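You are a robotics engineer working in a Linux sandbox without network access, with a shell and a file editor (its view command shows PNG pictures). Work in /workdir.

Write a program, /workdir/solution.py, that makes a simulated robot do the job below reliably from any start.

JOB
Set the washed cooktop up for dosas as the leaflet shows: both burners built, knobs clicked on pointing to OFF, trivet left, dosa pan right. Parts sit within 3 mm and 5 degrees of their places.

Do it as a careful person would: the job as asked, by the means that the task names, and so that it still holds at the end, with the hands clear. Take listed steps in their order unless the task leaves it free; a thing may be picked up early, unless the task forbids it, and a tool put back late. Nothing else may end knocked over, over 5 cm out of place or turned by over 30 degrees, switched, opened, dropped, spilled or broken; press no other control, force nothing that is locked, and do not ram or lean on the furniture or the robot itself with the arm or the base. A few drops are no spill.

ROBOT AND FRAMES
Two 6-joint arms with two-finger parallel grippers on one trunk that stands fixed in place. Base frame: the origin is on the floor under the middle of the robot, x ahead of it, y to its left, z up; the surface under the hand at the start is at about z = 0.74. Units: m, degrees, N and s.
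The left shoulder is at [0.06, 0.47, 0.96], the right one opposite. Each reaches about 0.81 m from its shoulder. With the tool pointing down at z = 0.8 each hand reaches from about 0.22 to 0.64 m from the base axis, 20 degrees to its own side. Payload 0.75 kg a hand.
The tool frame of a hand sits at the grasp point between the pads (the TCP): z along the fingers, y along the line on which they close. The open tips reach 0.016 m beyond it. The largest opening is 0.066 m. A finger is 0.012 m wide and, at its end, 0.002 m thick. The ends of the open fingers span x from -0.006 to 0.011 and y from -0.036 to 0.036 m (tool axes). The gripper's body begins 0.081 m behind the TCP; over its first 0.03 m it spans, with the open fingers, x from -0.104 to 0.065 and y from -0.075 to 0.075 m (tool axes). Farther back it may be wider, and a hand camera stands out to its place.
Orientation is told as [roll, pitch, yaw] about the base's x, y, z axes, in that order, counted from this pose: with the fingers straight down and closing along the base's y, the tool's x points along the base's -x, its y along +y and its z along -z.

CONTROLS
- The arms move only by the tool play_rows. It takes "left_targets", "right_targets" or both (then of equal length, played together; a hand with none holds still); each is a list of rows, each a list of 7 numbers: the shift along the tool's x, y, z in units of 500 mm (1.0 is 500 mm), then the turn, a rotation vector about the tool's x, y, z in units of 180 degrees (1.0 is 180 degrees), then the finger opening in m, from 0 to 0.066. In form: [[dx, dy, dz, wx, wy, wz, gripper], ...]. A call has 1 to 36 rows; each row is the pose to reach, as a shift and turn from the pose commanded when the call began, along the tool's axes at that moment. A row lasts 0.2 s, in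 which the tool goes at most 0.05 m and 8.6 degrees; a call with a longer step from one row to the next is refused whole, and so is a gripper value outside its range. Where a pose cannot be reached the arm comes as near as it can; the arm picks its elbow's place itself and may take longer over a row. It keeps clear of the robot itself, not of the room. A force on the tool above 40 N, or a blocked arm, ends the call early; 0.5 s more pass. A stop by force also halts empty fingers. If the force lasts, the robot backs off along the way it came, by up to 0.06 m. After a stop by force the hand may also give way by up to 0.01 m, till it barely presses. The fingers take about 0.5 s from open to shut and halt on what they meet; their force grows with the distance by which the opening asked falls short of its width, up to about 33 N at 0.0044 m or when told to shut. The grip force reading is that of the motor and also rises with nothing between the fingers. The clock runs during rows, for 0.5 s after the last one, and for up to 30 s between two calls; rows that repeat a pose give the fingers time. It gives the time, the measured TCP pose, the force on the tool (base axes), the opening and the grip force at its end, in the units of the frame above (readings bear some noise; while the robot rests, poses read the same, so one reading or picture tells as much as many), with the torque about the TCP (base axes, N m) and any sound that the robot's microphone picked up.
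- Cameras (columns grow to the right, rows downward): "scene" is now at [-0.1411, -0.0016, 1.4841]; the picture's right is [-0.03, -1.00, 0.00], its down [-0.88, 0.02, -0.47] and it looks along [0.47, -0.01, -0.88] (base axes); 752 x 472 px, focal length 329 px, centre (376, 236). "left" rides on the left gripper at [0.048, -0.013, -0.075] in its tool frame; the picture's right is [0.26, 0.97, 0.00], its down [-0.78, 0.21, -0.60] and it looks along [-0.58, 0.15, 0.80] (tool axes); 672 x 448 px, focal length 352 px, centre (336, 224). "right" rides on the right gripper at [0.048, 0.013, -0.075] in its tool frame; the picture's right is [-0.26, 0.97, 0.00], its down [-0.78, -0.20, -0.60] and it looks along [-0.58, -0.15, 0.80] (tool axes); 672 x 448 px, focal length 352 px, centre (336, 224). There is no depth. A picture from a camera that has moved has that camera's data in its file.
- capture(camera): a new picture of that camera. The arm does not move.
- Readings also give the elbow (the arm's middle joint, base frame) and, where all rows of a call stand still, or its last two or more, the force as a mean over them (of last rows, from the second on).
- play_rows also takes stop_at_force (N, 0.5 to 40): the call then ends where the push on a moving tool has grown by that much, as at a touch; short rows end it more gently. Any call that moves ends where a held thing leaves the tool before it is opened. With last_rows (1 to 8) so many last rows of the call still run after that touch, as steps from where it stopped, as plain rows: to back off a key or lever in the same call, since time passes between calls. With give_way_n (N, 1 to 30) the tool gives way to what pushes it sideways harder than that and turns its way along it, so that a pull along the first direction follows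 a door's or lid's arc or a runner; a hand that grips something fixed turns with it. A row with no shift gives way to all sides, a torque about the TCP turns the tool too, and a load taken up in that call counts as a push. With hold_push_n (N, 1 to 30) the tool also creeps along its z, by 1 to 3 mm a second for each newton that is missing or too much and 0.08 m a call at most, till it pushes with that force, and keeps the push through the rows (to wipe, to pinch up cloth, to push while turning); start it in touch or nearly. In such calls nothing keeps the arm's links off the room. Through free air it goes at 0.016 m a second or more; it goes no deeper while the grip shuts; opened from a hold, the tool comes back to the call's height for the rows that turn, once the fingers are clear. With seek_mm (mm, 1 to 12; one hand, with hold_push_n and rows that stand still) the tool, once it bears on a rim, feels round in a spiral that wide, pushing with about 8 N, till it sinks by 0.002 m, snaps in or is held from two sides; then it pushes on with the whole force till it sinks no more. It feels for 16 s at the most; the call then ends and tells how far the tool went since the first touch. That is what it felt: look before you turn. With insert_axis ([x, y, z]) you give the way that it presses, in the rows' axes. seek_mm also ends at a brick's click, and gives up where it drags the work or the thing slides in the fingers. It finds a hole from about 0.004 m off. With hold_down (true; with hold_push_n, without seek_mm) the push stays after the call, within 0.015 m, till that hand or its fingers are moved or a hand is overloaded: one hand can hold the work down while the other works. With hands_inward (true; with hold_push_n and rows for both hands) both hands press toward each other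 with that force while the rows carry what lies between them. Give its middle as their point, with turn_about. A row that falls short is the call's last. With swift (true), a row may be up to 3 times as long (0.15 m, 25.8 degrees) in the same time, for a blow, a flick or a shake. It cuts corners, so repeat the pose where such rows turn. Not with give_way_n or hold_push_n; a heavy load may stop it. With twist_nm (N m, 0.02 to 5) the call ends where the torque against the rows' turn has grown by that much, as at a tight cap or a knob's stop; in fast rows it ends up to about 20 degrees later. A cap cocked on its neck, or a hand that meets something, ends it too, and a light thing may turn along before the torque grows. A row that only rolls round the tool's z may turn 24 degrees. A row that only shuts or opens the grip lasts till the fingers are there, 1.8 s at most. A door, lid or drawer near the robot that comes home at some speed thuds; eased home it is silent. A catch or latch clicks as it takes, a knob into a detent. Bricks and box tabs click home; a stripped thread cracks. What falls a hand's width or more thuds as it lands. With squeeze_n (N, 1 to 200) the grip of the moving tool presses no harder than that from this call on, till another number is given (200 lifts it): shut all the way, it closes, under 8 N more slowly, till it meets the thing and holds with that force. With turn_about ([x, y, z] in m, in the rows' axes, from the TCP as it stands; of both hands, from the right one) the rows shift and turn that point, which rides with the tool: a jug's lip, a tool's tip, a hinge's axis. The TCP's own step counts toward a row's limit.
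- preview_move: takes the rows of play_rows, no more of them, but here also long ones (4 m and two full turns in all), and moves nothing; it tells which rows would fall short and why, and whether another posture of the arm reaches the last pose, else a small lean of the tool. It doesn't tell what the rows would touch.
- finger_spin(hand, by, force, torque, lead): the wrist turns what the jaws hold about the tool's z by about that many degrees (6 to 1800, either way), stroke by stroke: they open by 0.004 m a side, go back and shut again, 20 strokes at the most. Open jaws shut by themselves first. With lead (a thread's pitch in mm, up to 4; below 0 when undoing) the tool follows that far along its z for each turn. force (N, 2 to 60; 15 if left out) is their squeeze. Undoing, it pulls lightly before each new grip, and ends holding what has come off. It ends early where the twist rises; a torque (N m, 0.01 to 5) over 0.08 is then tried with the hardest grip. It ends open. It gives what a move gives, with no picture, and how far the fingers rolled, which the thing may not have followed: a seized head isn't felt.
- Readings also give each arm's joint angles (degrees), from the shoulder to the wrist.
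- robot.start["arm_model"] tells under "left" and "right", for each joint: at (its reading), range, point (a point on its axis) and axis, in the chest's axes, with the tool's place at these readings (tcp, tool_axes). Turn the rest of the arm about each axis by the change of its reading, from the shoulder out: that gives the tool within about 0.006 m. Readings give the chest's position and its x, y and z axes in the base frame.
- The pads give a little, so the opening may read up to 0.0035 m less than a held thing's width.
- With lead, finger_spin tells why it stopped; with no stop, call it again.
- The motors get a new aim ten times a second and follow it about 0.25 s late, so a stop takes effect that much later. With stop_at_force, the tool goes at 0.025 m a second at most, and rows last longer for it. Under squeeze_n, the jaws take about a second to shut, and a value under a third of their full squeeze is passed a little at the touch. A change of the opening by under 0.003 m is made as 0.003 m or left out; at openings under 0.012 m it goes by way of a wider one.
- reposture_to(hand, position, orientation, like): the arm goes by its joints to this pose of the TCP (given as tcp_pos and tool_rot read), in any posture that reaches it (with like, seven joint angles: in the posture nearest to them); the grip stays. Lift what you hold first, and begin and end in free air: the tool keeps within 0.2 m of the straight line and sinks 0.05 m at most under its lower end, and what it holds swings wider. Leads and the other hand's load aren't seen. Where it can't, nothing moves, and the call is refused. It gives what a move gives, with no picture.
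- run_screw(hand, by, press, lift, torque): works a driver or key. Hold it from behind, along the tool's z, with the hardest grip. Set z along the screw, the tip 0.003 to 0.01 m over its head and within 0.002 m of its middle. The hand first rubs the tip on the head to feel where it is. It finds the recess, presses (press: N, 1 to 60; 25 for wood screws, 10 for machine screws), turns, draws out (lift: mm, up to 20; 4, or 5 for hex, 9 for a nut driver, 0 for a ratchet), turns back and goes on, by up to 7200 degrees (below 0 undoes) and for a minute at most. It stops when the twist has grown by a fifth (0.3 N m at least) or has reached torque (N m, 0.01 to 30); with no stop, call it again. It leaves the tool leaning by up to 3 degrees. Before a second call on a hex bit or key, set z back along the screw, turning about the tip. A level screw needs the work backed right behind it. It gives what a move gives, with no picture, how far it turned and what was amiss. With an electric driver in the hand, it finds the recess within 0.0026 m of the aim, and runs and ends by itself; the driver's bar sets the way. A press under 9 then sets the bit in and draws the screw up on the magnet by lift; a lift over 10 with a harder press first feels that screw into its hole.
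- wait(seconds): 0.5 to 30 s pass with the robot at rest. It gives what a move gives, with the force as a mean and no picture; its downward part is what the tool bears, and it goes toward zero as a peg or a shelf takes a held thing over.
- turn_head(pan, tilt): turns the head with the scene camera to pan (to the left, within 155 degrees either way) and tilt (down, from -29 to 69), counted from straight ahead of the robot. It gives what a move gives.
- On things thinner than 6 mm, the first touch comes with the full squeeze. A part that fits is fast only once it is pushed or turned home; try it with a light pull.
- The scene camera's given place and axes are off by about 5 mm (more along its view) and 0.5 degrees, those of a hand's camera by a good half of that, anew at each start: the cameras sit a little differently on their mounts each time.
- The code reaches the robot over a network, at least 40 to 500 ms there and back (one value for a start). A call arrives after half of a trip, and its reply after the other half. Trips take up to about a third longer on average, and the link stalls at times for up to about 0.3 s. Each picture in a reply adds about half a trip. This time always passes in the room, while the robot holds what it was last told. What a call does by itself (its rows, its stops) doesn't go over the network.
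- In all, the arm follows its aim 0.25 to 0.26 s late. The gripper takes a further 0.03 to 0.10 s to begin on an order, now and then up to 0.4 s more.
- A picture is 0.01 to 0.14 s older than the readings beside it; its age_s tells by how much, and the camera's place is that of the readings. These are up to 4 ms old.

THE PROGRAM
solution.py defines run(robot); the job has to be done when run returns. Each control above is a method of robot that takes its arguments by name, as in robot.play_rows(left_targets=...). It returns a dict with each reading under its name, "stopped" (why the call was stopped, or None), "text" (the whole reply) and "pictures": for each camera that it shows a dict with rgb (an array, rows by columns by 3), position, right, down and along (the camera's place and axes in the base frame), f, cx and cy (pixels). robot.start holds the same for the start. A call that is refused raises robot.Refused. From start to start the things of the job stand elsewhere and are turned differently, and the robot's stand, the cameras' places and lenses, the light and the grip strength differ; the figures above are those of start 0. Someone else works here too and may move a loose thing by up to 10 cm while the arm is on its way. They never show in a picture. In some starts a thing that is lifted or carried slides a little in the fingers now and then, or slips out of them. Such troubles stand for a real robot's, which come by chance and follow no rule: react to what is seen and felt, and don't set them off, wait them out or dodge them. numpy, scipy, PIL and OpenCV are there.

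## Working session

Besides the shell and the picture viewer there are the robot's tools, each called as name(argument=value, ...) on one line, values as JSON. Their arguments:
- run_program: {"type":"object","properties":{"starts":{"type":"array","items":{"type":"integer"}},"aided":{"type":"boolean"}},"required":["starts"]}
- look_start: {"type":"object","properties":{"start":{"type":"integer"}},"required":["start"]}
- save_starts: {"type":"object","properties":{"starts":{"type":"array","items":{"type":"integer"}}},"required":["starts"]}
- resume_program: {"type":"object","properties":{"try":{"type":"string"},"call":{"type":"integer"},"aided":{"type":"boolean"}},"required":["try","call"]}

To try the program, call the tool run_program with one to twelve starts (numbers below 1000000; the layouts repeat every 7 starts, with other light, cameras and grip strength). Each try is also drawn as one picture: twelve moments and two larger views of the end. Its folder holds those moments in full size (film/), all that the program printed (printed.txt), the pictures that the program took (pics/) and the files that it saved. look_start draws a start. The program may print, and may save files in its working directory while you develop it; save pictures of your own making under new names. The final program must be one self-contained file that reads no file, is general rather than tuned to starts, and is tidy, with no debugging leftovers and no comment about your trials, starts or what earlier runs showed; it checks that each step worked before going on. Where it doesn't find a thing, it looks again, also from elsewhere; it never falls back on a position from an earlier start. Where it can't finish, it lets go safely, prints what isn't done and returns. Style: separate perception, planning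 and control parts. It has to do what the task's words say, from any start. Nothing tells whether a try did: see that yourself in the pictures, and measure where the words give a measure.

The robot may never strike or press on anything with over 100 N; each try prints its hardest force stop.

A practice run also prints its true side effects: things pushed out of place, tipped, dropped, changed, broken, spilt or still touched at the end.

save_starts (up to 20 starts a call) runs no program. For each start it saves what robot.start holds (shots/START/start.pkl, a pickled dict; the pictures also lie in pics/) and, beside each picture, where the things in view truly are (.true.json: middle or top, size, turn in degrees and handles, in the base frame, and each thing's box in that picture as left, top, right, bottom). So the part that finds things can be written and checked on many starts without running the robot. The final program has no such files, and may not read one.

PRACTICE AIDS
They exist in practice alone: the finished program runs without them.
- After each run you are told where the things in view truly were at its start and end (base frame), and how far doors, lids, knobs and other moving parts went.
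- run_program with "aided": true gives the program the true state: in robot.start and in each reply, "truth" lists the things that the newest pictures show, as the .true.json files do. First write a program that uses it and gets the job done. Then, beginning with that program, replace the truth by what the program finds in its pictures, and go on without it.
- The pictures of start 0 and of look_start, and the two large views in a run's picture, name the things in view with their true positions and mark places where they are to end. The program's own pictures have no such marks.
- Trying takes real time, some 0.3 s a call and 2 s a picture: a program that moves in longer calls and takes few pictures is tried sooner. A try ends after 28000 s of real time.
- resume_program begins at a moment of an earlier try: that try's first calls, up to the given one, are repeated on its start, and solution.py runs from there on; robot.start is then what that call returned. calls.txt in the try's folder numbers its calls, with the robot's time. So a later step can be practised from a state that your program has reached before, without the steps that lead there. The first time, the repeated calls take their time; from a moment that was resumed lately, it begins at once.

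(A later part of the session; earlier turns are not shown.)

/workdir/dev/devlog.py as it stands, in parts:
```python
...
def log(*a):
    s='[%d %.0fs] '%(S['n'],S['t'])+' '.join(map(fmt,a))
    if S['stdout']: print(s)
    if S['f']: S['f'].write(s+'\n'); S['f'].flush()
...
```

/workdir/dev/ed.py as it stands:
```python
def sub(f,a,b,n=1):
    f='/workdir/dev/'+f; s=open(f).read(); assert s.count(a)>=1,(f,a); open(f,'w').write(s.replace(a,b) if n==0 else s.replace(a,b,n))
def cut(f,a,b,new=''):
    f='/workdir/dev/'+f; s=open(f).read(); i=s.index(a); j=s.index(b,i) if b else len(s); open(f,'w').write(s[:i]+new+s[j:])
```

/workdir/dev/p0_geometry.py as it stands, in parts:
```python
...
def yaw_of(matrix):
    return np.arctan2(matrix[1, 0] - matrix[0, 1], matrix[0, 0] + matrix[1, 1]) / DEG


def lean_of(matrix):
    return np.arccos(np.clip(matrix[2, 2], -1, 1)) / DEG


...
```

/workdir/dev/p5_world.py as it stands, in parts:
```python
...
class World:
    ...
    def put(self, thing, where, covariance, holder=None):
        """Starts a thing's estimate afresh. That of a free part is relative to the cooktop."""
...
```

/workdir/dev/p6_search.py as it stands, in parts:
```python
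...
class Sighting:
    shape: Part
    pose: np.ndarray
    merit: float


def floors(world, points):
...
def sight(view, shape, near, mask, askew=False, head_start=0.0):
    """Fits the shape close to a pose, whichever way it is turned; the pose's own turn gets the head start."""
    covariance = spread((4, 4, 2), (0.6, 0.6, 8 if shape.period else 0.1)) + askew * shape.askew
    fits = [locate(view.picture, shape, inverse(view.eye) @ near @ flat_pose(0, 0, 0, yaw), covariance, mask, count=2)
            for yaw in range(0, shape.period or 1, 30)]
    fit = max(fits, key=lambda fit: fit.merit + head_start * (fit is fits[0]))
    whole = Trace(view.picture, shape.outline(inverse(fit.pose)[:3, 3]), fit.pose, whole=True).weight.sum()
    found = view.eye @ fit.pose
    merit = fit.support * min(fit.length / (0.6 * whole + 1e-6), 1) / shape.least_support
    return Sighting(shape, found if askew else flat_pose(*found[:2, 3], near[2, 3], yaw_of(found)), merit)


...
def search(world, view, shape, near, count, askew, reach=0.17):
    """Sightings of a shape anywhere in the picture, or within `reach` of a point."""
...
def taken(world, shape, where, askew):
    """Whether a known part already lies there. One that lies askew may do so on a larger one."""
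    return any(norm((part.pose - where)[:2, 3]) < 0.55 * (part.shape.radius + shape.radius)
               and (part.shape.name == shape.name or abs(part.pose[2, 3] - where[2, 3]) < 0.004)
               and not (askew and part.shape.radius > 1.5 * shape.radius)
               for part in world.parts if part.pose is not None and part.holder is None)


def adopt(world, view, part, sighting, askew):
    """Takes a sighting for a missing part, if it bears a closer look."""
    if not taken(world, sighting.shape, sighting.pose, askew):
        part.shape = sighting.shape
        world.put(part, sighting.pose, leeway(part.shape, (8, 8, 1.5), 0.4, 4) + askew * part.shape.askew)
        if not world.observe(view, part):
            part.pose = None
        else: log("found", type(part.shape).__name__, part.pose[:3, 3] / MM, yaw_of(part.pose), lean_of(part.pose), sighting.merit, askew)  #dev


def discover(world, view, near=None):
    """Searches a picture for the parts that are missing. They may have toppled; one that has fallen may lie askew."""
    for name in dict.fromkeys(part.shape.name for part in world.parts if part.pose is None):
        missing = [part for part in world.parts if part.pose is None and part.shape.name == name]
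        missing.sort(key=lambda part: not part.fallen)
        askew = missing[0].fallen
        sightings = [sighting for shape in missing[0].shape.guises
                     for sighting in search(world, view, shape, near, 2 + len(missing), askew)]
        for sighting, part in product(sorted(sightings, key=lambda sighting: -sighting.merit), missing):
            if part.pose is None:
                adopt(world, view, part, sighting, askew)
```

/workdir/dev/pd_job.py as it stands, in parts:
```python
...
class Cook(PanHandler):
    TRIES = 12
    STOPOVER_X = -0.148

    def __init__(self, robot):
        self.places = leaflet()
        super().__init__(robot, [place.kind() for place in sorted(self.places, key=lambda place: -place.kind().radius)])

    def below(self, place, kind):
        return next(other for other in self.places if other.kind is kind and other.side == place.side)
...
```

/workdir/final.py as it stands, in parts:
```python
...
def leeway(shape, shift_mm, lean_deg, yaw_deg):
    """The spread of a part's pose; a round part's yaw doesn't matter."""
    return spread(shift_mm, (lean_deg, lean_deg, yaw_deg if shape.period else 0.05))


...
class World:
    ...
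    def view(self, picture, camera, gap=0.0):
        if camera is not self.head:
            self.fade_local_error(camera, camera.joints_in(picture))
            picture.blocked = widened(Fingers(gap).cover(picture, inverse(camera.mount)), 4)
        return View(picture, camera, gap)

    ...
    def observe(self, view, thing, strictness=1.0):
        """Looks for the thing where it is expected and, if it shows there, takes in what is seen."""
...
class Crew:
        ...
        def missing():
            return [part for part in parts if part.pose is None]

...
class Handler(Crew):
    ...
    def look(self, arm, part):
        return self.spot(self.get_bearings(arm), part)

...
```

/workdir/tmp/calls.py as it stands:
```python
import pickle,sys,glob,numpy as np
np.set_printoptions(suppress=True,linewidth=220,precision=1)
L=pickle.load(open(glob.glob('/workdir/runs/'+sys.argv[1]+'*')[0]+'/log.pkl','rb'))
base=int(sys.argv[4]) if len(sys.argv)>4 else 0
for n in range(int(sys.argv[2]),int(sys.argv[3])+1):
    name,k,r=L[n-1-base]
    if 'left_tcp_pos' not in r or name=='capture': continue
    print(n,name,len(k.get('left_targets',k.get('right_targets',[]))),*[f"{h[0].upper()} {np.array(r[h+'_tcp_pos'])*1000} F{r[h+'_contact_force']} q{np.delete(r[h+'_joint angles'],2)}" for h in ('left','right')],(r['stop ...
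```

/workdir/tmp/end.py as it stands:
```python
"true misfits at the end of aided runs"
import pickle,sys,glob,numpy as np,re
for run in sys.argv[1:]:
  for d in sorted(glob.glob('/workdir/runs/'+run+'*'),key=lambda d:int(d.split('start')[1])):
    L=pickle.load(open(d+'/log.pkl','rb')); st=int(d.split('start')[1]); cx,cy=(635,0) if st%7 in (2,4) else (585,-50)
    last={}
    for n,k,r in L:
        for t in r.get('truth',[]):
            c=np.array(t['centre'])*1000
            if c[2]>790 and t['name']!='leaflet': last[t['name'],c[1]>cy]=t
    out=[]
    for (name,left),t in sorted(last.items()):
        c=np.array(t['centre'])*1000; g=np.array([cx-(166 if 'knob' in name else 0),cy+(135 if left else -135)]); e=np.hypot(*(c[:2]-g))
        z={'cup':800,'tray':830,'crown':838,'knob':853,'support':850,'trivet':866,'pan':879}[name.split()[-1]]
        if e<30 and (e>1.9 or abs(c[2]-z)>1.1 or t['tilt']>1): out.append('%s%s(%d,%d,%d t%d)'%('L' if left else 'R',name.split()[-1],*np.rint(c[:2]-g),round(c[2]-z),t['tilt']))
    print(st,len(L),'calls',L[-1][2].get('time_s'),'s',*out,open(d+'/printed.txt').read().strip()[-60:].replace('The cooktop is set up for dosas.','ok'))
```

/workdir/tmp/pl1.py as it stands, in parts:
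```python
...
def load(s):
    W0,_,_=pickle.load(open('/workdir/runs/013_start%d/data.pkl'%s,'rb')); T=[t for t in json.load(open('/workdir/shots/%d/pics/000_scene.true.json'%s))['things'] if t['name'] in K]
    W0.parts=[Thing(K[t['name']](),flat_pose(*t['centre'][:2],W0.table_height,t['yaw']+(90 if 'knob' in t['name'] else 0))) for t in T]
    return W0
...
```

run_program(starts=[69,70,71,73,74,77,80,81,82,83,84,85], aided=true)

```text
start 69: the program ran to its end; ended at 1222 s after 509 calls; force stops 0; side effects: none; picture: runs/089_start69/film.png
truly, at the start (base frame, m): burner cup middle [0.317, 0.074, 0.776], turned -100.0 degrees; washed drip tray middle [0.285, 0.223, 0.747], turned -89.0 degrees; brass burner crown middle [0.335, -0.155, 0.748], turned -97.0 degrees; washed pan support middle [0.674, 0.35, 0.755], turned -76.0 degrees; burner cup middle [0.337, -0.024, 0.776], turned -91.0 degrees; washed drip tray middle [0.31, -0.475, 0.747], turned -91.0 degrees; brass burner crown middle [0.25, -0.068, 0.748], turned -85.0 degrees; washed pan support middle [0.378, 0.457, 0.755], turned -51.0 degrees; washed trivet middle [0.244, -0.286, 0.745], turned -89.0 degrees; washed dosa pan middle [0.652, -0.515, 0.753], turned 23.0 degrees; cooktop knob middle [0.232, 0.055, 0.756], turned -71.0 degrees; cooktop knob middle [0.241, -0.171, 0.756], turned -179.0 degrees
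truly, at the end (base frame, m): burner cup middle [0.586, 0.085, 0.8], turned -140.0 degrees; washed drip tray middle [0.585, 0.085, 0.83], turned -69.0 degrees; washed pan support middle [0.585, -0.186, 0.85], turned -135.0 degrees; washed drip tray middle [0.585, -0.186, 0.83], turned 76.0 degrees; brass burner crown middle [0.585, 0.084, 0.838], turned 4.0 degrees; washed pan support middle [0.585, 0.085, 0.85], turned 135.0 degrees; washed trivet middle [0.586, 0.085, 0.866], turned -89.0 degrees; washed dosa pan middle [0.585, -0.184, 0.879], turned -65.0 degrees; cooktop knob middle [0.419, 0.085, 0.853], turned -88.0 degrees; cooktop knob middle [0.419, -0.185, 0.853], turned -91.0 degrees
The cooktop is set up for dosas.

start 70: the program ran to its end; ended at 1589 s after 572 calls; force stops 0; side effects: none; picture: runs/089_start70/film.png
truly, at the start (base frame, m): burner cup middle [0.351, 0.064, 0.777], turned -77.0 degrees; washed drip tray middle [0.29, 0.222, 0.747], turned -92.0 degrees; brass burner crown middle [0.352, -0.121, 0.748], turned -120.0 degrees; washed pan support middle [0.586, 0.337, 0.755], turned -59.0 degrees; burner cup middle [0.34, -0.023, 0.776], turned -108.0 degrees; washed drip tray middle [0.32, -0.55, 0.747], turned -99.0 degrees; brass burner crown middle [0.257, -0.075, 0.748], turned -92.0 degrees; washed pan support middle [0.412, 0.473, 0.755], turned -39.0 degrees; washed trivet middle [0.291, -0.299, 0.745], turned -61.0 degrees; washed dosa pan middle [0.672, -0.513, 0.753], turned 2.0 degrees; cooktop knob middle [0.249, 0.061, 0.756], turned -30.0 degrees; cooktop knob middle [0.232, -0.158, 0.756], turned -165.0 degrees
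truly, at the end (base frame, m): burner cup middle [0.585, 0.084, 0.8], turned -127.0 degrees; washed drip tray middle [0.585, 0.083, 0.83], turned -141.0 degrees; washed pan support middle [0.585, -0.185, 0.85], turned -45.0 degrees; washed drip tray middle [0.585, -0.186, 0.83], turned 105.0 degrees; brass burner crown middle [0.585, 0.085, 0.838], turned -23.0 degrees; washed pan support middle [0.585, 0.085, 0.85], turned 135.0 degrees; washed trivet middle [0.587, 0.084, 0.866], turned -90.0 degrees; washed dosa pan middle [0.585, -0.185, 0.879], turned -65.0 degrees; cooktop knob middle [0.419, 0.085, 0.853], turned -90.0 degrees; cooktop knob middle [0.419, -0.185, 0.853], turned -91.0 degrees
The cooktop is set up for dosas.

start 71: the program ran to its end; ended at 1179 s after 511 calls; force stops 0; side effects: none; picture: runs/089_start71/film.png
truly, at the start (base frame, m): burner cup middle [0.344, 0.085, 0.776], turned -83.0 degrees; washed drip tray middle [0.289, 0.223, 0.747], turned -90.0 degrees; brass burner crown middle [0.353, -0.101, 0.748], turned -107.0 degrees; washed pan support middle [0.608, 0.325, 0.755], turned -50.0 degrees; burner cup middle [0.347, -0.003, 0.776], turned -85.0 degrees; washed drip tray middle [0.308, -0.495, 0.747], turned -98.0 degrees; brass burner crown middle [0.241, -0.068, 0.748], turned -107.0 degrees; washed pan support middle [0.329, 0.466, 0.755], turned -42.0 degrees; washed trivet middle [0.339, -0.311, 0.745], turned -91.0 degrees; washed dosa pan middle [0.62, -0.458, 0.753], turned -3.0 degrees; cooktop knob middle [0.235, 0.076, 0.756], turned -50.0 degrees; cooktop knob middle [0.351, -0.191, 0.756], turned -138.0 degrees
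truly, at the end (base frame, m): burner cup middle [0.585, 0.085, 0.8], turned -49.0 degrees; washed drip tray middle [0.584, 0.085, 0.83], turned -61.0 degrees; washed pan support middle [0.586, -0.185, 0.85], turned -45.0 degrees; washed drip tray middle [0.586, -0.185, 0.83], turned 62.0 degrees; brass burner crown middle [0.585, 0.085, 0.838], turned 12.0 degrees; washed pan support middle [0.584, 0.085, 0.85], turned 135.0 degrees; washed trivet middle [0.586, 0.085, 0.866], turned -90.0 degrees; washed dosa pan middle [0.585, -0.184, 0.879], turned -65.0 degrees; cooktop knob middle [0.419, 0.085, 0.853], turned -90.0 degrees; cooktop knob middle [0.419, -0.185, 0.853], turned -90.0 degrees
The cooktop is set up for dosas.

start 73: the program ran to its end; ended at 1501 s after 604 calls; force stops 0; side effects: none; picture: runs/089_start73/film.png
truly, at the start (base frame, m): burner cup middle [0.321, 0.06, 0.776], turned -89.0 degrees; washed drip tray middle [0.28, 0.222, 0.747], turned -91.0 degrees; brass burner crown middle [0.354, -0.118, 0.748], turned -124.0 degrees; washed pan support middle [0.704, 0.391, 0.755], turned -58.0 degrees; burner cup middle [0.351, -0.016, 0.777], turned -91.0 degrees; washed drip tray middle [0.287, -0.525, 0.747], turned -97.0 degrees; brass burner crown middle [0.229, -0.074, 0.748], turned -80.0 degrees; washed pan support middle [0.37, 0.474, 0.755], turned -35.0 degrees; washed trivet middle [0.28, -0.293, 0.745], turned -90.0 degrees; washed dosa pan middle [0.615, -0.484, 0.753], turned -17.0 degrees; cooktop knob middle [0.237, 0.041, 0.756], turned -27.0 degrees; cooktop knob middle [0.232, -0.176, 0.756], turned -172.0 degrees
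truly, at the end (base frame, m): burner cup middle [0.585, 0.085, 0.8], turned 171.0 degrees; washed drip tray middle [0.585, 0.084, 0.83], turned -49.0 degrees; washed pan support middle [0.585, -0.186, 0.85], turned -135.0 degrees; washed drip tray middle [0.586, -0.184, 0.83], turned 74.0 degrees; brass burner crown middle [0.584, 0.085, 0.838], turned 38.0 degrees; washed pan support middle [0.585, 0.084, 0.85], turned 135.0 degrees; washed trivet middle [0.586, 0.085, 0.866], turned -90.0 degrees; washed dosa pan middle [0.584, -0.185, 0.879], turned -65.0 degrees; cooktop knob middle [0.419, 0.085, 0.853], turned -90.0 degrees; cooktop knob middle [0.419, -0.185, 0.853], turned -90.0 degrees
The cooktop is set up for dosas.

start 74: the program ran to its end; ended at 1184 s after 490 calls; force stops 0; side effects: none; picture: runs/089_start74/film.png
truly, at the start (base frame, m): burner cup middle [0.372, 0.129, 0.776], turned -101.0 degrees; washed drip tray middle [0.322, 0.268, 0.747], turned -90.0 degrees; brass burner crown middle [0.375, -0.067, 0.748], turned -125.0 degrees; washed pan support middle [0.702, 0.396, 0.755], turned -62.0 degrees; burner cup middle [0.375, 0.034, 0.776], turned -85.0 degrees; washed drip tray middle [0.336, -0.459, 0.747], turned -90.0 degrees; brass burner crown middle [0.288, -0.023, 0.748], turned -95.0 degrees; washed pan support middle [0.4, 0.527, 0.755], turned -42.0 degrees; washed trivet middle [0.293, -0.246, 0.745], turned -95.0 degrees; washed dosa pan middle [0.648, -0.463, 0.753], turned 7.0 degrees; cooktop knob middle [0.291, 0.063, 0.756], turned -36.0 degrees; cooktop knob middle [0.272, -0.107, 0.756], turned -175.0 degrees
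truly, at the end (base frame, m): burner cup middle [0.635, 0.135, 0.8], turned -131.0 degrees; washed drip tray middle [0.636, 0.134, 0.83], turned 60.0 degrees; washed pan support middle [0.635, -0.134, 0.85], turned -135.0 degrees; washed drip tray middle [0.634, -0.135, 0.83], turned -17.0 degrees; brass burner crown middle [0.635, 0.136, 0.838], turned -41.0 degrees; washed pan support middle [0.635, 0.134, 0.85], turned 135.0 degrees; washed trivet middle [0.636, 0.136, 0.866], turned -89.0 degrees; washed dosa pan middle [0.635, -0.136, 0.879], turned -65.0 degrees; cooktop knob middle [0.469, 0.135, 0.853], turned -90.0 degrees; cooktop knob middle [0.469, -0.135, 0.853], turned -91.0 degrees
The cooktop is set up for dosas.

start 77: the program ran to its end; ended at 1354 s after 531 calls; force stops 0; side effects: none; picture: runs/089_start77/film.png
truly, at the start (base frame, m): burner cup middle [0.351, 0.064, 0.777], turned -77.0 degrees; washed drip tray middle [0.29, 0.222, 0.747], turned -92.0 degrees; brass burner crown middle [0.352, -0.121, 0.748], turned -120.0 degrees; washed pan support middle [0.586, 0.337, 0.755], turned -59.0 degrees; burner cup middle [0.34, -0.023, 0.776], turned -108.0 degrees; washed drip tray middle [0.32, -0.55, 0.747], turned -99.0 degrees; brass burner crown middle [0.257, -0.075, 0.748], turned -92.0 degrees; washed pan support middle [0.412, 0.473, 0.755], turned -39.0 degrees; washed trivet middle [0.291, -0.299, 0.745], turned -61.0 degrees; washed dosa pan middle [0.672, -0.513, 0.753], turned 2.0 degrees; cooktop knob middle [0.249, 0.061, 0.756], turned -30.0 degrees; cooktop knob middle [0.232, -0.158, 0.756], turned -165.0 degrees
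truly, at the end (base frame, m): burner cup middle [0.585, 0.085, 0.8], turned -117.0 degrees; washed drip tray middle [0.584, 0.085, 0.83], turned -71.0 degrees; washed pan support middle [0.584, -0.186, 0.85], turned -45.0 degrees; washed drip tray middle [0.585, -0.185, 0.83], turned 107.0 degrees; brass burner crown middle [0.585, 0.085, 0.838], turned -25.0 degrees; washed pan support middle [0.585, 0.084, 0.85], turned 135.0 degrees; washed trivet middle [0.587, 0.084, 0.866], turned -90.0 degrees; washed dosa pan middle [0.585, -0.185, 0.879], turned -65.0 degrees; cooktop knob middle [0.419, 0.085, 0.853], turned -91.0 degrees; cooktop knob middle [0.419, -0.185, 0.853], turned -90.0 degrees
The cooktop is set up for dosas.

start 80: the program ran to its end; ended at 463 s after 178 calls; force stops 0; side effects: none; picture: runs/089_start80/film.png
truly, at the start (base frame, m): burner cup middle [0.321, 0.06, 0.776], turned -89.0 degrees; washed drip tray middle [0.28, 0.222, 0.747], turned -91.0 degrees; brass burner crown middle [0.354, -0.118, 0.748], turned -124.0 degrees; washed pan support middle [0.704, 0.391, 0.755], turned -58.0 degrees; burner cup middle [0.351, -0.016, 0.777], turned -91.0 degrees; washed drip tray middle [0.287, -0.525, 0.747], turned -97.0 degrees; brass burner crown middle [0.229, -0.074, 0.748], turned -80.0 degrees; washed pan support middle [0.37, 0.474, 0.755], turned -35.0 degrees; washed trivet middle [0.28, -0.293, 0.745], turned -90.0 degrees; washed dosa pan middle [0.615, -0.484, 0.753], turned -17.0 degrees; cooktop knob middle [0.237, 0.041, 0.756], turned -27.0 degrees; cooktop knob middle [0.232, -0.176, 0.756], turned -172.0 degrees
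truly, at the end (base frame, m): burner cup middle [0.586, 0.085, 0.8], turned -109.0 degrees; washed drip tray middle [0.586, 0.085, 0.83], turned -72.0 degrees; brass burner crown middle [0.354, -0.118, 0.748], turned -124.0 degrees; washed pan support middle [0.704, 0.391, 0.755], turned -58.0 degrees; burner cup middle [0.585, -0.185, 0.8], turned -39.0 degrees; washed drip tray middle [0.585, -0.187, 0.83], turned -67.0 degrees; brass burner crown middle [0.229, -0.074, 0.748], turned -80.0 degrees; washed pan support middle [0.37, 0.474, 0.755], turned -35.0 degrees; washed trivet middle [0.28, -0.293, 0.745], turned -90.0 degrees; washed dosa pan middle [0.615, -0.484, 0.753], turned -17.0 degrees; cooktop knob middle [0.237, 0.041, 0.756], turned -27.0 degrees; cooktop knob middle [0.232, -0.176, 0.756], turned -172.0 degrees
Stopped: the right drip tray doesn't come to sit in its place
Not in place: right drip tray, left burner crown, right burner crown, left knob, right knob, right pan support, left pan support, left trivet, right dosa pan

start 81: the program ran to its end; ended at 1081 s after 453 calls; force stops 0; side effects: none; picture: runs/089_start81/film.png
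truly, at the start (base frame, m): burner cup middle [0.372, 0.129, 0.776], turned -101.0 degrees; washed drip tray middle [0.322, 0.268, 0.747], turned -90.0 degrees; brass burner crown middle [0.375, -0.067, 0.748], turned -125.0 degrees; washed pan support middle [0.702, 0.396, 0.755], turned -62.0 degrees; burner cup middle [0.375, 0.034, 0.776], turned -85.0 degrees; washed drip tray middle [0.336, -0.459, 0.747], turned -90.0 degrees; brass burner crown middle [0.288, -0.023, 0.748], turned -95.0 degrees; washed pan support middle [0.4, 0.527, 0.755], turned -42.0 degrees; washed trivet middle [0.293, -0.246, 0.745], turned -95.0 degrees; washed dosa pan middle [0.648, -0.463, 0.753], turned 7.0 degrees; cooktop knob middle [0.291, 0.063, 0.756], turned -36.0 degrees; cooktop knob middle [0.272, -0.107, 0.756], turned -175.0 degrees
truly, at the end (base frame, m): burner cup middle [0.635, 0.135, 0.8], turned -131.0 degrees; washed drip tray middle [0.635, 0.134, 0.83], turned 61.0 degrees; washed pan support middle [0.635, -0.133, 0.85], turned -136.0 degrees; washed drip tray middle [0.635, -0.134, 0.83], turned -16.0 degrees; brass burner crown middle [0.636, 0.135, 0.838], turned -45.0 degrees; washed pan support middle [0.636, 0.134, 0.85], turned 135.0 degrees; washed trivet middle [0.636, 0.136, 0.866], turned -89.0 degrees; washed dosa pan middle [0.637, -0.136, 0.879], turned -66.0 degrees; cooktop knob middle [0.469, 0.135, 0.853], turned -89.0 degrees; cooktop knob middle [0.469, -0.135, 0.853], turned -91.0 degrees
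The cooktop is set up for dosas.

start 82: the program ran to its end; ended at 1269 s after 502 calls; force stops 0; side effects: none; picture: runs/089_start82/film.png
truly, at the start (base frame, m): burner cup middle [0.348, 0.085, 0.776], turned -108.0 degrees; washed drip tray middle [0.288, 0.23, 0.747], turned -90.0 degrees; brass burner crown middle [0.341, -0.128, 0.748], turned -126.0 degrees; washed pan support middle [0.613, 0.321, 0.755], turned -93.0 degrees; burner cup middle [0.327, -0.003, 0.776], turned -108.0 degrees; washed drip tray middle [0.299, -0.509, 0.747], turned -105.0 degrees; brass burner crown middle [0.226, -0.068, 0.748], turned -88.0 degrees; washed pan support middle [0.345, 0.455, 0.755], turned -40.0 degrees; washed trivet middle [0.281, -0.291, 0.745], turned -87.0 degrees; washed dosa pan middle [0.624, -0.47, 0.753], turned -6.0 degrees; cooktop knob middle [0.219, 0.051, 0.756], turned -21.0 degrees; cooktop knob middle [0.247, -0.145, 0.756], turned 176.0 degrees
truly, at the end (base frame, m): burner cup middle [0.585, 0.085, 0.8], turned -148.0 degrees; washed drip tray middle [0.585, 0.085, 0.83], turned -53.0 degrees; washed pan support middle [0.584, -0.185, 0.85], turned -135.0 degrees; washed drip tray middle [0.584, -0.185, 0.83], turned 75.0 degrees; brass burner crown middle [0.586, 0.085, 0.838], turned 32.0 degrees; washed pan support middle [0.584, 0.084, 0.85], turned 135.0 degrees; washed trivet middle [0.585, 0.085, 0.866], turned -90.0 degrees; washed dosa pan middle [0.586, -0.184, 0.879], turned -66.0 degrees; cooktop knob middle [0.419, 0.085, 0.853], turned -90.0 degrees; cooktop knob middle [0.419, -0.185, 0.853], turned -90.0 degrees
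The cooktop is set up for dosas.

start 83: the program ran to its end; ended at 1116 s after 470 calls; force stops 0; side effects: none; picture: runs/089_start83/film.png
truly, at the start (base frame, m): burner cup middle [0.317, 0.074, 0.776], turned -100.0 degrees; washed drip tray middle [0.285, 0.223, 0.747], turned -89.0 degrees; brass burner crown middle [0.335, -0.155, 0.748], turned -97.0 degrees; washed pan support middle [0.674, 0.35, 0.755], turned -76.0 degrees; burner cup middle [0.337, -0.024, 0.776], turned -91.0 degrees; washed drip tray middle [0.31, -0.475, 0.747], turned -91.0 degrees; brass burner crown middle [0.25, -0.068, 0.748], turned -85.0 degrees; washed pan support middle [0.378, 0.457, 0.755], turned -51.0 degrees; washed trivet middle [0.244, -0.286, 0.745], turned -89.0 degrees; washed dosa pan middle [0.652, -0.515, 0.753], turned 23.0 degrees; cooktop knob middle [0.232, 0.055, 0.756], turned -71.0 degrees; cooktop knob middle [0.241, -0.171, 0.756], turned -179.0 degrees
truly, at the end (base frame, m): burner cup middle [0.586, 0.085, 0.8], turned -140.0 degrees; washed drip tray middle [0.586, 0.084, 0.83], turned -69.0 degrees; washed pan support middle [0.586, -0.185, 0.85], turned -135.0 degrees; washed drip tray middle [0.586, -0.185, 0.83], turned 75.0 degrees; brass burner crown middle [0.585, 0.085, 0.838], turned 5.0 degrees; washed pan support middle [0.585, 0.084, 0.85], turned 135.0 degrees; washed trivet middle [0.585, 0.085, 0.866], turned -90.0 degrees; washed dosa pan middle [0.585, -0.185, 0.879], turned -65.0 degrees; cooktop knob middle [0.419, 0.085, 0.853], turned -90.0 degrees; cooktop knob middle [0.419, -0.185, 0.853], turned -90.0 degrees
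The cooktop is set up for dosas.

start 84: the program ran to its end; ended at 1264 s after 488 calls; force stops 0; side effects: none; picture: runs/089_start84/film.png
truly, at the start (base frame, m): burner cup middle [0.351, 0.064, 0.777], turned -77.0 degrees; washed drip tray middle [0.29, 0.222, 0.747], turned -92.0 degrees; brass burner crown middle [0.352, -0.121, 0.748], turned -120.0 degrees; washed pan support middle [0.586, 0.337, 0.755], turned -59.0 degrees; burner cup middle [0.34, -0.023, 0.776], turned -108.0 degrees; washed drip tray middle [0.32, -0.55, 0.747], turned -99.0 degrees; brass burner crown middle [0.257, -0.075, 0.748], turned -92.0 degrees; washed pan support middle [0.412, 0.473, 0.755], turned -39.0 degrees; washed trivet middle [0.291, -0.299, 0.745], turned -61.0 degrees; washed dosa pan middle [0.672, -0.513, 0.753], turned 2.0 degrees; cooktop knob middle [0.249, 0.061, 0.756], turned -30.0 degrees; cooktop knob middle [0.232, -0.158, 0.756], turned -165.0 degrees
truly, at the end (base frame, m): burner cup middle [0.585, 0.085, 0.8], turned -128.0 degrees; washed drip tray middle [0.584, 0.085, 0.83], turned -72.0 degrees; washed pan support middle [0.584, -0.185, 0.85], turned -45.0 degrees; washed drip tray middle [0.585, -0.186, 0.83], turned 107.0 degrees; brass burner crown middle [0.586, 0.085, 0.838], turned -23.0 degrees; washed pan support middle [0.585, 0.085, 0.85], turned 135.0 degrees; washed trivet middle [0.586, 0.085, 0.866], turned -90.0 degrees; washed dosa pan middle [0.586, -0.185, 0.879], turned -66.0 degrees; cooktop knob middle [0.419, 0.085, 0.853], turned -90.0 degrees; cooktop knob middle [0.419, -0.185, 0.853], turned -91.0 degrees
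The cooktop is set up for dosas.

start 85: the program ran to its end; ended at 1111 s after 457 calls; force stops 0; side effects: none; picture: runs/089_start85/film.png
truly, at the start (base frame, m): burner cup middle [0.344, 0.085, 0.776], turned -83.0 degrees; washed drip tray middle [0.288, 0.223, 0.747], turned -90.0 degrees; brass burner crown middle [0.353, -0.101, 0.748], turned -107.0 degrees; washed pan support middle [0.608, 0.325, 0.755], turned -50.0 degrees; burner cup middle [0.347, -0.003, 0.776], turned -85.0 degrees; washed drip tray middle [0.308, -0.495, 0.747], turned -98.0 degrees; brass burner crown middle [0.241, -0.068, 0.748], turned -107.0 degrees; washed pan support middle [0.329, 0.466, 0.755], turned -42.0 degrees; washed trivet middle [0.339, -0.311, 0.745], turned -91.0 degrees; washed dosa pan middle [0.62, -0.458, 0.753], turned -3.0 degrees; cooktop knob middle [0.235, 0.076, 0.756], turned -50.0 degrees; cooktop knob middle [0.351, -0.191, 0.756], turned -138.0 degrees
truly, at the end (base frame, m): burner cup middle [0.585, 0.086, 0.8], turned -123.0 degrees; washed drip tray middle [0.586, 0.086, 0.83], turned -80.0 degrees; washed pan support middle [0.586, -0.184, 0.85], turned 45.0 degrees; washed drip tray middle [0.585, -0.186, 0.83], turned -178.0 degrees; brass burner crown middle [0.585, 0.085, 0.838], turned 2.0 degrees; washed pan support middle [0.586, 0.084, 0.85], turned 135.0 degrees; washed trivet middle [0.585, 0.086, 0.866], turned -90.0 degrees; washed dosa pan middle [0.587, -0.185, 0.879], turned -66.0 degrees; cooktop knob middle [0.419, 0.085, 0.853], turned -89.0 degrees; cooktop knob middle [0.419, -0.185, 0.853], turned -89.0 degrees
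The cooktop is set up for dosas.
```

```bash
cd /workdir; python3 tmp/end.py 089; dev/ls_ 089 60 150
```

```text
69 509 calls 1221.7 s ok
70 572 calls 1589.1 s Ltray(0,-2,0 t0) Ltrivet(2,-1,0 t0) ok
71 511 calls 1179.1 s ok
73 604 calls 1500.9 s ok
74 490 calls 1184.0 s ok
77 531 calls 1354.3 s Ltrivet(2,-1,0 t0) ok
80 178 calls 463.4 s Rtray(0,-2,0 t0) t pan support, left pan support, left trivet, right dosa pan
81 453 calls 1081.2 s Rpan(2,-1,0 t0) Rsupport(0,2,0 t0) ok
82 502 calls 1269.4 s ok
83 470 calls 1115.8 s ok
84 488 calls 1263.9 s ok
85 457 calls 1111.0 s Rpan(2,0,0 t0) ok
== 089_start69: 16 moves: left tray x4; right tray x3; left support x2; 
[219 571s] WIDER knob 0
== 089_start70: 19 moves: left tray x4; right tray x4; left support x2; right dosa pan x2; 
[83 266s] MISSING drip tray [300.61 222.4  738.19]
[83 266s] SETBACK the drip tray is not where it was
[266 782s] SETBACK the knob is turned another way
[304 876s] SETBACK too deep -8.53
== 089_start71: 16 moves: left tray x3; right knob  x2; right dosa pan x2; 
[35 115s] MISSING burner cup [342.65  84.11 742.91]
[35 115s] SETBACK the burner cup is not where it was
[276 656s] SETBACK too deep -4.06
== 089_start73: 21 moves: left tray x6; right tray x3; right knob  x2; right support x2; left support x2; right dosa pan x2; 
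[41 137s] STOP play_rows stopped in row 12 (left hand): the held thing left the tool; the commanded pose is now the measured one
[42 138s] SETBACK stopped in row 12 (left hand): the held thing left the tool; the commanded pose is now the measured one
[42 138s] MISSING burner cup [320.49  59.66 784.65]
[50 159s] MISSING burner cup [319.61  61.6  741.68]
[50 159s] SETBACK the burner cup is not where it was
[62 191s] WIDER burner cup 0
[110 314s] WIDER drip tray 0
[112 318s] WIDER drip tray 0
[112 318s] SETBACK in put the grip doesn't hold 23.4
[113 319s] SETBACK the grip doesn't hold
[114 322s] MISSING drip tray [585.22  87.22 873.63]
[514 1299s] SETBACK in lift the pan slides in the fingers
== 089_start74: 16 moves: left tray x3; 
[166 431s] STOP play_rows stopped in row 9 (right hand): the held thing left the tool; the commanded pose is now the measured one
[167 432s] SETBACK stopped in row 9 (right hand): the held thing left the tool; the commanded pose is now the measured one
[167 432s] MISSING burner crown [374.98 -65.95 781.99]
[341 833s] STOP play_rows stopped in row 12 (left hand): the held thing left the tool; the commanded pose is now the measured one
[342 834s] STOP reposture_to stopped (left hand): the held thing left the tool; the commanded pose is now the measured one
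[342 834s] SETBACK stopped in row 12 (left hand): the held thing left the tool; the commanded pose is now the measured one
[342 834s] MISSING trivet [488.24   0.5  881.41]
[393 961s] MISSING dosa pan [ 341.93 -523.1   742.99]
[393 961s] SETBACK the dosa pan is not where it was
== 089_start77: 18 moves: left tray x3; right tray x3; 
[62 186s] STOP play_rows stopped in row 8 (right hand): the held thing left the tool; the commanded pose is now the measured one
[63 187s] SETBACK stopped in row 8 (right hand): the held thing left the tool; the commanded pose is now the measured one
[63 187s] MISSING burner cup [351.18 -22.18 782.66]
[276 738s] SETBACK the knob is turned another way
== 089_start80: 6 moves: 
[131 360s] SETBACK the grip doesn't hold
[132 363s] MISSING drip tray [ 289.41 -521.18  746.98]
[136 371s] MISSING drip tray [ 289.82 -529.1   726.84]
[136 371s] SETBACK no grip on the drip tray is in reach
[138 375s] MISSING drip tray [ 290.18 -528.75  726.61]
[138 375s] SETBACK no grip on the drip tray is in reach
[140 379s] MISSING drip tray [ 289.65 -528.52  726.97]
[140 379s] SETBACK no grip on the drip tray is in reach
[142 383s] MISSING drip tray [ 290.76 -528.94  727.26]
[142 383s] SETBACK no grip on the drip tray is in reach
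[144 387s] MISSING drip tray [ 289.98 -528.2   727.05]
[144 387s] SETBACK no grip on the drip tray is in reach
[146 391s] MISSING drip tray [ 289.73 -527.68  727.4 ]
[146 391s] SETBACK no grip on the drip tray is in reach
[148 395s] MISSING drip tray [ 289.92 -527.56  727.65]
[148 395s] SETBACK no grip on the drip tray is in reach
[150 399s] MISSING drip tray [ 290.04 -527.46  727.58]
[150 399s] SETBACK no grip on the drip tray is in reach
[152 402s] MISSING drip tray [ 287.68 -525.58  729.92]
[152 402s] SETBACK no grip on the drip tray is in reach
[154 407s] MISSING drip tray [ 289.95 -527.5   727.57]
[154 407s] SETBACK no grip on the drip tray is in reach
== 089_start81: 15 moves: left tray x3; 
[306 732s] MISSING trivet [ 292.73 -244.73  742.67]
[306 732s] SETBACK the trivet is not where it was
== 089_start82: 18 moves: left tray x4; right tray x3; 
[245 651s] SETBACK in thread [0. 0. 0.]
[252 665s] SETBACK in thread [0. 0. 0.]
[259 680s] SETBACK in thread [2.2 0.  0. ]
[377 943s] MISSING trivet [ 280.23 -290.53  741.54]
[377 943s] SETBACK the trivet is not where it was
== 089_start83: 14 moves: right tray x3; 
[259 636s] SETBACK too deep -5.62
== 089_start84: 16 moves: left tray x4; left support x2; 
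[219 604s] SETBACK the knob is turned another way
[229 631s] WIDER knob 0
[250 677s] SETBACK too deep -5.4
== 089_start85: 15 moves: right tray x3; right knob  x2; 
[226 573s] SETBACK in thread [0. 0. 0.]
```

```bash
cd /workdir; grep -v "settle\|short" runs/089_start80/log.txt | awk -F'[][ ]' '($2>=116 && $2<=140)' | cut -c1-190; python3 tmp/calls.py 089_start80 152 166 | cut -c1-150
```

```text
[119 326s]   fit left cooktop  OK sup 0.587 len 209 sur 0.924 [-0.08 -0.29 -0.07 -0.12  0.02  0.01] sd [0.17 0.2  0.19 0.06 0.1  0.06]
[119 326s]   fit left burner cup  OK sup 0.864 len 161 sur 1.51 [ 0.26 -0.04  0.32  0.03 -0.   -0.01] sd [0.14 0.12 0.22 0.1  0.12 0.1 ]
[119 326s]   fit left drip tray  OK sup 0.592 len 632 sur 1.7 [ 1.02 -0.09  1.05 -0.15 -0.16  0.  ] sd [0.09 0.1  0.1  0.33 0.28 0.1 ]
[119 326s] MISFIT left drip tray [ 1.01 -0.11  0.9 ] lean 0.205 yaw 0
[119 326s] TRUTH left Tray [586.  85. 830.] z [823. 837.] yaw -72 tilt 0 | est-true [-1.83  0.05  1.18] dyaw 0 lean 0.177
[119 326s] CHECKPOINT 119
[119 326s] ===== right drip tray right  deliver tilt 0 25.3 w 43 cost 1.56 goal [   0.  -135.   -10.9] 30
[122 336s]   fit right drip tray  OK sup 0.446 len 354 sur 3.88 [ 5.22 -0.27 -0.57 -0.06 -0.31 -0.11] sd [0.18 0.08 0.34 0.23 0.28 0.18]
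[124 339s]   fit right drip tray  OK sup 0.515 len 207 sur 1.38 [-0.05  0.29  0.49 -0.3  -0.04 -0.  ] sd [0.23 0.07 0.24 0.18 0.23 0.18]
[125 341s] TRUTH before Tray [ 287. -525.  747.] z [740. 754.] yaw -97 tilt 0 | est-true [-1.53 -0.52 -1.2 ] dyaw 0 lean 0.121
[126 344s] at grip [-0.57 -0.93 -0.88  0.18 -0.19 -0.22] dz 0.88
[128 349s] rock from [-0.8  -0.27 -0.69 -0.02 -0.19 -0.01] 40.9
[129 355s] rocked [-0.25  0.57 -1.18  0.07 -0.34 -0.08] 41.6
[130 357s] gap 41.4 32
[130 357s] aside [ 0.  0. 12.]
[131 360s] SETBACK the grip doesn't hold
[132 363s] MISSING drip tray [ 289.41 -521.18  746.98]
[136 371s]   fit right cooktop  BAD sup 0 len 0 sur 0 [0. 0. 0. 0. 0. 0.] sd [1.5  1.27 2.08 0.2  0.21 0.17]
[136 371s]   sighting drip tray [ 287.12 -527.41  730.46] 0.605 1.49
[136 371s]   sighting drip tray [ 291.67 -512.5   739.08] 0.306 0.807
[136 371s]   sighting drip tray [ 253.81 -541.88  750.88] 0.297 0.584
[136 371s]   fit right drip tray  OK sup 0.497 len 548 sur 0.938 [ 2.64 -1.86 -3.7  -0.15  0.15  0.  ] sd [0.1  0.11 0.28 0.37 0.37 0.18]
[136 371s] found Tray [ 289.82 -529.1   726.84] -0.000997 0.213 1.49 True
[136 371s] MISSING drip tray [ 289.82 -529.1   726.84]
[136 371s] SETBACK no grip on the drip tray is in reach
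[138 375s]   fit right cooktop  BAD sup 0 len 0 sur 0 [0. 0. 0. 0. 0. 0.] sd [1.51 1.26 2.03 0.2  0.2  0.17]
[138 375s]   sighting drip tray [ 287.39 -526.97  730.19] 0.603 1.48
[138 375s]   sighting drip tray [ 290.46 -505.95  740.18] 0.318 0.622
[138 375s]   sighting drip tray [ 253.07 -534.46  741.85] 0.307 0.522
[138 375s]   fit right drip tray  OK sup 0.486 len 563 sur 0.928 [ 3.03 -2.26 -3.55 -0.19  0.04  0.  ] sd [0.1  0.12 0.28 0.38 0.36 0.18]
[138 375s] found Tray [ 290.18 -528.75  726.61] -0.00284 0.192 1.48 True
[138 375s] MISSING drip tray [ 290.18 -528.75  726.61]
[138 375s] SETBACK no grip on the drip tray is in reach
[140 379s]   fit right cooktop  BAD sup 0 len 0 sur 0 [0. 0. 0. 0. 0. 0.] sd [1.51 1.25 1.98 0.19 0.19 0.17]
[140 379s]   sighting drip tray [ 287.13 -526.81  730.26] 0.622 1.43
[140 379s]   sighting drip tray [ 289.45 -510.92  737.53] 0.329 0.801
[140 379s]   sighting drip tray [ 252.84 -540.33  747.13] 0.297 0.509
[140 379s]   fit right drip tray  OK sup 0.48 len 564 sur 0.884 [ 2.53 -1.87 -3.34 -0.2   0.07  0.  ] sd [0.09 0.11 0.29 0.38 0.37 0.18]
[140 379s] found Tray [ 289.65 -528.52  726.97] -0.00154 0.15 1.43 True
[140 379s] MISSING drip tray [ 289.65 -528.52  726.97]
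[140 379s] SETBACK no grip on the drip tray is in reach
153 play_rows 6 L [ 280.7  522.9 1081.1] F[0.5, -0.3, -0.3] q[-11.5 -25.1 110.5  -2.3  94.3 -16.9] R [ 255.5 -518.8  970.7] F[5.1, -0.4, -0.3] q[-12.6
155 play_rows 6 L [ 280.7  522.9 1081.1] F[-0.8, 0.8, -0.4] q[-11.5 -25.1 110.5  -2.3  94.3 -16.9] R [ 255.9 -521.3  970.7] F[0.4, -1.0, 0.0] q[-13.2 
157 play_rows 11 L [ 280.7  522.9 1081.1] F[0.4, -0.4, 0.2] q[-11.5 -25.1 110.5  -2.3  94.3 -16.9] R [ 304.5 -589.9  877.6] F[-1.2, -0.7, -0.7] q[-24.
159 play_rows 11 L [ 280.7  522.9 1081.1] F[-0.5, -0.1, -0.1] q[-11.5 -25.1 110.5  -2.3  94.3 -16.9] R [ 306.  -592.7  797.4] F[-2.0, -0.8, -0.5] q[-2
161 play_rows 12 L [ 280.8  522.9 1081.1] F[-0.3, 0.0, 0.0] q[-11.5 -25.  110.5  -2.3  94.3 -16.9] R [ 305.2 -592.4  756.2] F[-4.9, 0.3, 7.6] q[-25.6 
162 play_rows 7 L [ 280.7  522.9 1081.1] F[-0.5, 0.1, 0.5] q[-11.5 -25.  110.5  -2.3  94.3 -16.9] R [ 305.3 -592.6  756. ] F[-5.3, 0.3, 17.0] q[-25.7 
163 play_rows 6 L [ 280.8  522.9 1081.1] F[0.9, -0.3, -1.2] q[-11.5 -25.  110.5  -2.3  94.3 -16.9] R [ 304.9 -587.8  755.6] F[-1.8, 2.9, 20.8] q[-24.8
164 play_rows 26 L [ 280.8  522.9 1081.1] F[0.0, 0.1, 0.6] q[-11.5 -25.  110.5  -2.3  94.3 -16.9] R [ 306.2 -579.4  764.3] F[-7.3, 3.3, 18.6] q[ -6.9 
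165 play_rows 4 L [ 280.8  522.9 1081.1] F[0.2, 0.7, 0.3] q[-11.5 -25.  110.5  -2.3  94.3 -16.9] R [ 306.2 -579.3  764.3] F[-7.6, 2.5, 16.8] q[ -6.9  
166 play_rows 12 L [ 280.8  522.9 1081.1] F[0.6, 0.9, 1.1] q[-11.5 -25.  110.5  -2.3  94.3 -16.9] R [ 304.9 -579.1  805.1] F[1.0, -0.8, -1.0] q[ -6.8 
```

```bash
cd /workdir/dev; python3 - <<'E'
from ed import *
sub('p6_search.py','''    pose: np.ndarray
    merit: float
''','''    pose: np.ndarray
    merit: float
    askew: bool
''')
sub('p6_search.py','''    found = view.eye @ fit.pose
    merit =''','''    found = view.eye @ fit.pose
    if askew and lean_of(found) < 3 and found[2, 3] < near[2, 3] + 4 * MM:
        return sight(view, shape, near, mask)
    merit =''')
sub('p6_search.py','''near[2, 3], yaw_of(found)), merit)''','''near[2, 3], yaw_of(found)), merit, askew)''')
sub('p6_search.py','''    """Fits the shape close to a pose, whichever way it is turned; the pose's own turn gets the head start."""''','''    """Fits the shape close to a pose, whichever way it is turned; the pose's own turn gets the head start.
    What may lie askew but is seen level and low is taken to lie flat, as heights are seen less well."""''')
cut('p6_search.py','def adopt(world, view, part, sighting, askew):','        if not world.observe(view, part):','''def adopt(world, view, part, sighting):
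    """Takes a sighting for a missing part, if it bears a closer look."""
    if not taken(world, sighting.shape, sighting.pose, part.fallen):
        part.shape = sighting.shape
        world.put(part, sighting.pose, leeway(part.shape, (8, 8, 1.5), 0.4, 4) + sighting.askew * part.shape.askew)
''')
sub('p6_search.py','sighting.merit, askew)  #dev','sighting.merit, sighting.askew)  #dev')
sub('p6_search.py','adopt(world, view, part, sighting, askew)','adopt(world, view, part, sighting)')
sub('p6_search.py','''        askew = missing[0].fallen
        sightings = [sighting for shape in missing[0].shape.guises
                     for sighting in search(world, view, shape, near, 2 + len(missing), askew)]''','''        sightings = [sighting for shape in missing[0].shape.guises
                     for sighting in search(world, view, shape, near, 2 + len(missing), missing[0].fallen)]''')
sub('pd_job.py','TRIES = 12','TRIES = 20')
E
cd ..; cat tmp/end.py
```

```text
"true misfits at the end of aided runs"
import pickle,sys,glob,numpy as np,re
for run in sys.argv[1:]:
  for d in sorted(glob.glob('/workdir/runs/'+run+'*'),key=lambda d:int(d.split('start')[1])):
    L=pickle.load(open(d+'/log.pkl','rb')); st=int(d.split('start')[1]); cx,cy=(635,0) if st%7 in (2,4) else (585,-50)
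    last={}
    for n,k,r in L:
        for t in r.get('truth',[]):
            c=np.array(t['centre'])*1000
            if c[2]>790 and t['name']!='leaflet': last[t['name'],c[1]>cy]=t
    out=[]
    for (name,left),t in sorted(last.items()):
        c=np.array(t['centre'])*1000; g=np.array([cx-(166 if 'knob' in name else 0),cy+(135 if left else -135)]); e=np.hypot(*(c[:2]-g))
        z={'cup':800,'tray':830,'crown':838,'knob':853,'support':850,'trivet':866,'pan':879}[name.split()[-1]]
        if e<30 and (e>1.9 or abs(c[2]-z)>1.1 or t['tilt']>1): out.append('%s%s(%d,%d,%d t%d)'%('L' if left else 'R',name.split()[-1],*np.rint(c[:2]-g),round(c[2]-z),t['tilt']))
    print(st,len(L),'calls',L[-1][2].get('time_s'),'s',*out,open(d+'/printed.txt').read().strip()[-60:].replace('The cooktop is set up for dosas.','ok'))
```

```bash
cd /workdir; cat > tmp/stat.py <<'E'
import pickle,sys,glob,numpy as np,re,os
from collections import defaultdict
S=defaultdict(list); cache='/workdir/tmp/stat.pkl'; C=pickle.load(open(cache,'rb')) if os.path.exists(cache) else {}
for run in sys.argv[1:]:
  for d in sorted(glob.glob('/workdir/runs/'+run+'*')):
    if 'set up for' not in open(d+'/printed.txt').read(): continue
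    st=int(d.split('start')[1]); cx,cy=(635,0) if st%7 in (2,4) else (585,-50)
    if d not in C:
        L=pickle.load(open(d+'/log.pkl','rb')); last={}
        for n,k,r in L:
            for t in r.get('truth',[]):
                c=np.array(t['centre'])*1000
                if c[2]>790 and t['name']!='leaflet': last[t['name'],c[1]>cy]=t
        C[d]=last
    for (name,left),t in C[d].items():
        c=np.array(t['centre'])*1000; g=np.array([cx-(166 if 'knob' in name else 0),cy+(135 if left else -135)])
        if np.hypot(*(c[:2]-g))<6: S[name.split()[-1],'L' if left else 'R'].append([*(c[:2]-g),(t['yaw']-{'knob':-90,'support':45,'trivet':-90,'pan':-65}.get(name.split()[-1],t['yaw'])+45)%90-45,st%7 in (2,4)])
pickle.dump(C,open(cache,'wb'))
for k,v in sorted(S.items()):
    v=np.array(v); r=np.hypot(v[:,0],v[:,1])
    print(k,len(v),'mean',v[:,:3].mean(0).round(2),'sd',np.sqrt(np.maximum(v[:,:3].var(0)-1/12,0)).round(2),'n>=2:',(r>=1.99).sum(),'max %.1f'%r.max(),'yaw',abs(v[:,2]).max(),'far mean',v[v[:,3]>0,:2].mean(0).round(2))
E
python3 tmp/stat.py 072 073 077 088 089
```

```text
('crown', 'L') 43 mean [ 0.21 -0.26  0.  ] sd [0.6 0.5 0. ] n>=2: 0 max 1.4 yaw 0.0 far mean [0. 0.]
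('crown', 'R') 43 mean [ 0.58 -0.12  0.  ] sd [0.5  0.45 0.  ] n>=2: 0 max 1.4 yaw 0.0 far mean [ 0.46 -0.31]
('cup', 'L') 43 mean [ 0.16 -0.05  0.  ] sd [0.32 0.09 0.  ] n>=2: 0 max 1.0 yaw 0.0 far mean [ 0.   -0.08]
('cup', 'R') 43 mean [ 0.14 -0.07  0.  ] sd [0.29 0.   0.  ] n>=2: 0 max 1.0 yaw 0.0 far mean [ 0.15 -0.08]
('knob', 'L') 43 mean [0.   0.   0.21] sd [0.   0.   0.47] n>=2: 0 max 0.0 yaw 2.0 far mean [0. 0.]
('knob', 'R') 43 mean [ 0.    0.   -0.58] sd [0.   0.   0.63] n>=2: 0 max 0.0 yaw 2.0 far mean [0. 0.]
('pan', 'R') 43 mean [ 0.49  0.14 -0.35] sd [0.9  0.86 0.38] n>=2: 11 max 2.2 yaw 1.0 far mean [ 0.85 -0.38]
('support', 'L') 43 mean [ 0.26 -0.81  0.05] sd [0.62 0.46 0.  ] n>=2: 4 max 2.2 yaw 1.0 far mean [ 0.38 -0.92]
('support', 'R') 43 mean [-0.09 -0.09 -0.07] sd [0.68 0.97 0.  ] n>=2: 7 max 2.2 yaw 1.0 far mean [0.38 1.  ]
('tray', 'L') 43 mean [ 0.19 -0.33  0.  ] sd [0.63 0.57 0.  ] n>=2: 2 max 2.0 yaw 0.0 far mean [ 0.38 -0.62]
('tray', 'R') 43 mean [-0.05 -0.37  0.  ] sd [0.58 0.72 0.  ] n>=2: 3 max 2.2 yaw 0.0 far mean [0.15 0.08]
('trivet', 'L') 43 mean [0.72 0.28 0.3 ] sd [0.59 0.46 0.47] n>=2: 4 max 2.2 yaw 2.0 far mean [0.77 0.62]
```

```bash
cd /workdir; cat > tmp/stat2.py <<'E'
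import sys,glob,numpy as np,re
from collections import defaultdict
S=defaultdict(list); F=defaultdict(list)
for run in sys.argv[1:]:
  for d in sorted(glob.glob('/workdir/runs/'+run+'*')):
    st=int(d.split('start')[1]); cx,cy=(635,0) if st%7 in (2,4) else (585,-50); T=open(d+'/log.txt').read().split('\n'); seen=set()
    for a,b in zip(T,T[1:]):
        m=re.search(r'MISFIT (left|right) (.*) \[(.*)\] lean',a); t=re.search(r'TRUTH \w+ \w+ \[([^\]]*)\]',b)
        if m and t:
            e=np.array(m[3].split(),float); c=np.array(t[1].split(),float); g=np.array([cx-(166 if 'knob' in m[2] else 0),cy+(135 if m[1]=='left' else -135)])
            if np.hypot(*(c[:2]-g))<6:
                S[m[2],m[1]].append([*(e[:2]-(c[:2]-g))])
                if (m[2],m[1]) not in seen: F[m[2],m[1]].append(c[:2]-g); seen.add((m[2],m[1]))
for k,v in sorted(S.items()):
    v=np.array(v); f=np.array(F[k]); print(k,len(v),'est-true mean',v.mean(0).round(2),'sd',np.sqrt(np.maximum(v.var(0)-1/12,0)).round(2),'max %.1f'%np.hypot(*v.T).max(),'| first',len(f),f.mean(0).round(2),f.std(0).round(2))
E
grep -n "def log_misfit" -A6 dev/devlog.py; python3 tmp/stat2.py 072 073 077 088 089
```

```text
53:def log_misfit(c,place):
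54-    from p0_geometry import inverse,yaw_of,lean_of,wrap
55-    m=inverse(c.world.cooktop.pose@place.seat)@place.part.pose; p=place.kind.period
56-    log('MISFIT',place.name,m[:3,3]*1000,'lean',lean_of(m),'yaw',wrap(yaw_of(m),p) if p else 0); log_truth(c,place.part,'left')
57-
58-def why():
59-    import sys; return sys.exc_info()[1]
('burner crown', 'left') 50 est-true mean [0.43 0.1 ] sd [0.37 0.18] max 1.4 | first 50 [ 0.24 -0.32] [0.65 0.58]
('burner crown', 'right') 49 est-true mean [0.38 0.19] sd [0.28 0.  ] max 1.4 | first 49 [ 0.57 -0.1 ] [0.57 0.5 ]
('burner cup', 'left') 55 est-true mean [-0.02 -0.09] sd [0.13 0.11] max 0.8 | first 55 [ 0.15 -0.13] [0.4  0.33]
('burner cup', 'right') 53 est-true mean [-0.09 -0.08] sd [0.17 0.07] max 0.8 | first 53 [ 0.09 -0.09] [0.4  0.29]
('dosa pan', 'right') 52 est-true mean [-0.63  0.76] sd [1.09 1.1 ] max 4.1 | first 43 [1.05 0.35] [1.18 0.99]
('drip tray', 'left') 159 est-true mean [0.21 0.13] sd [0.19 0.19] max 2.0 | first 51 [ 0.63 -0.59] [2.26 1.52]
('drip tray', 'right') 134 est-true mean [0.26 0.25] sd [0.11 0.26] max 1.1 | first 50 [ 0.52 -0.14] [1.63 1.41]
('knob', 'left') 49 est-true mean [-0.51 -0.33] sd [0. 0.] max 0.9 | first 49 [0. 0.] [0. 0.]
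('knob', 'right') 59 est-true mean [-0.52 -0.16] sd [0.   0.21] max 1.0 | first 47 [0. 0.] [0. 0.]
('pan support', 'left') 60 est-true mean [-0.81  0.23] sd [0.61 0.47] max 2.3 | first 45 [ 0.29 -1.  ] [0.69 0.67]
('pan support', 'right') 48 est-true mean [0.14 0.26] sd [0.61 0.64] max 2.0 | first 46 [-0.07 -0.04] [0.79 1.04]
('trivet', 'left') 87 est-true mean [-0.91  0.34] sd [0.61 0.86] max 3.3 | first 44 [0.7  0.27] [0.66 0.54]
```

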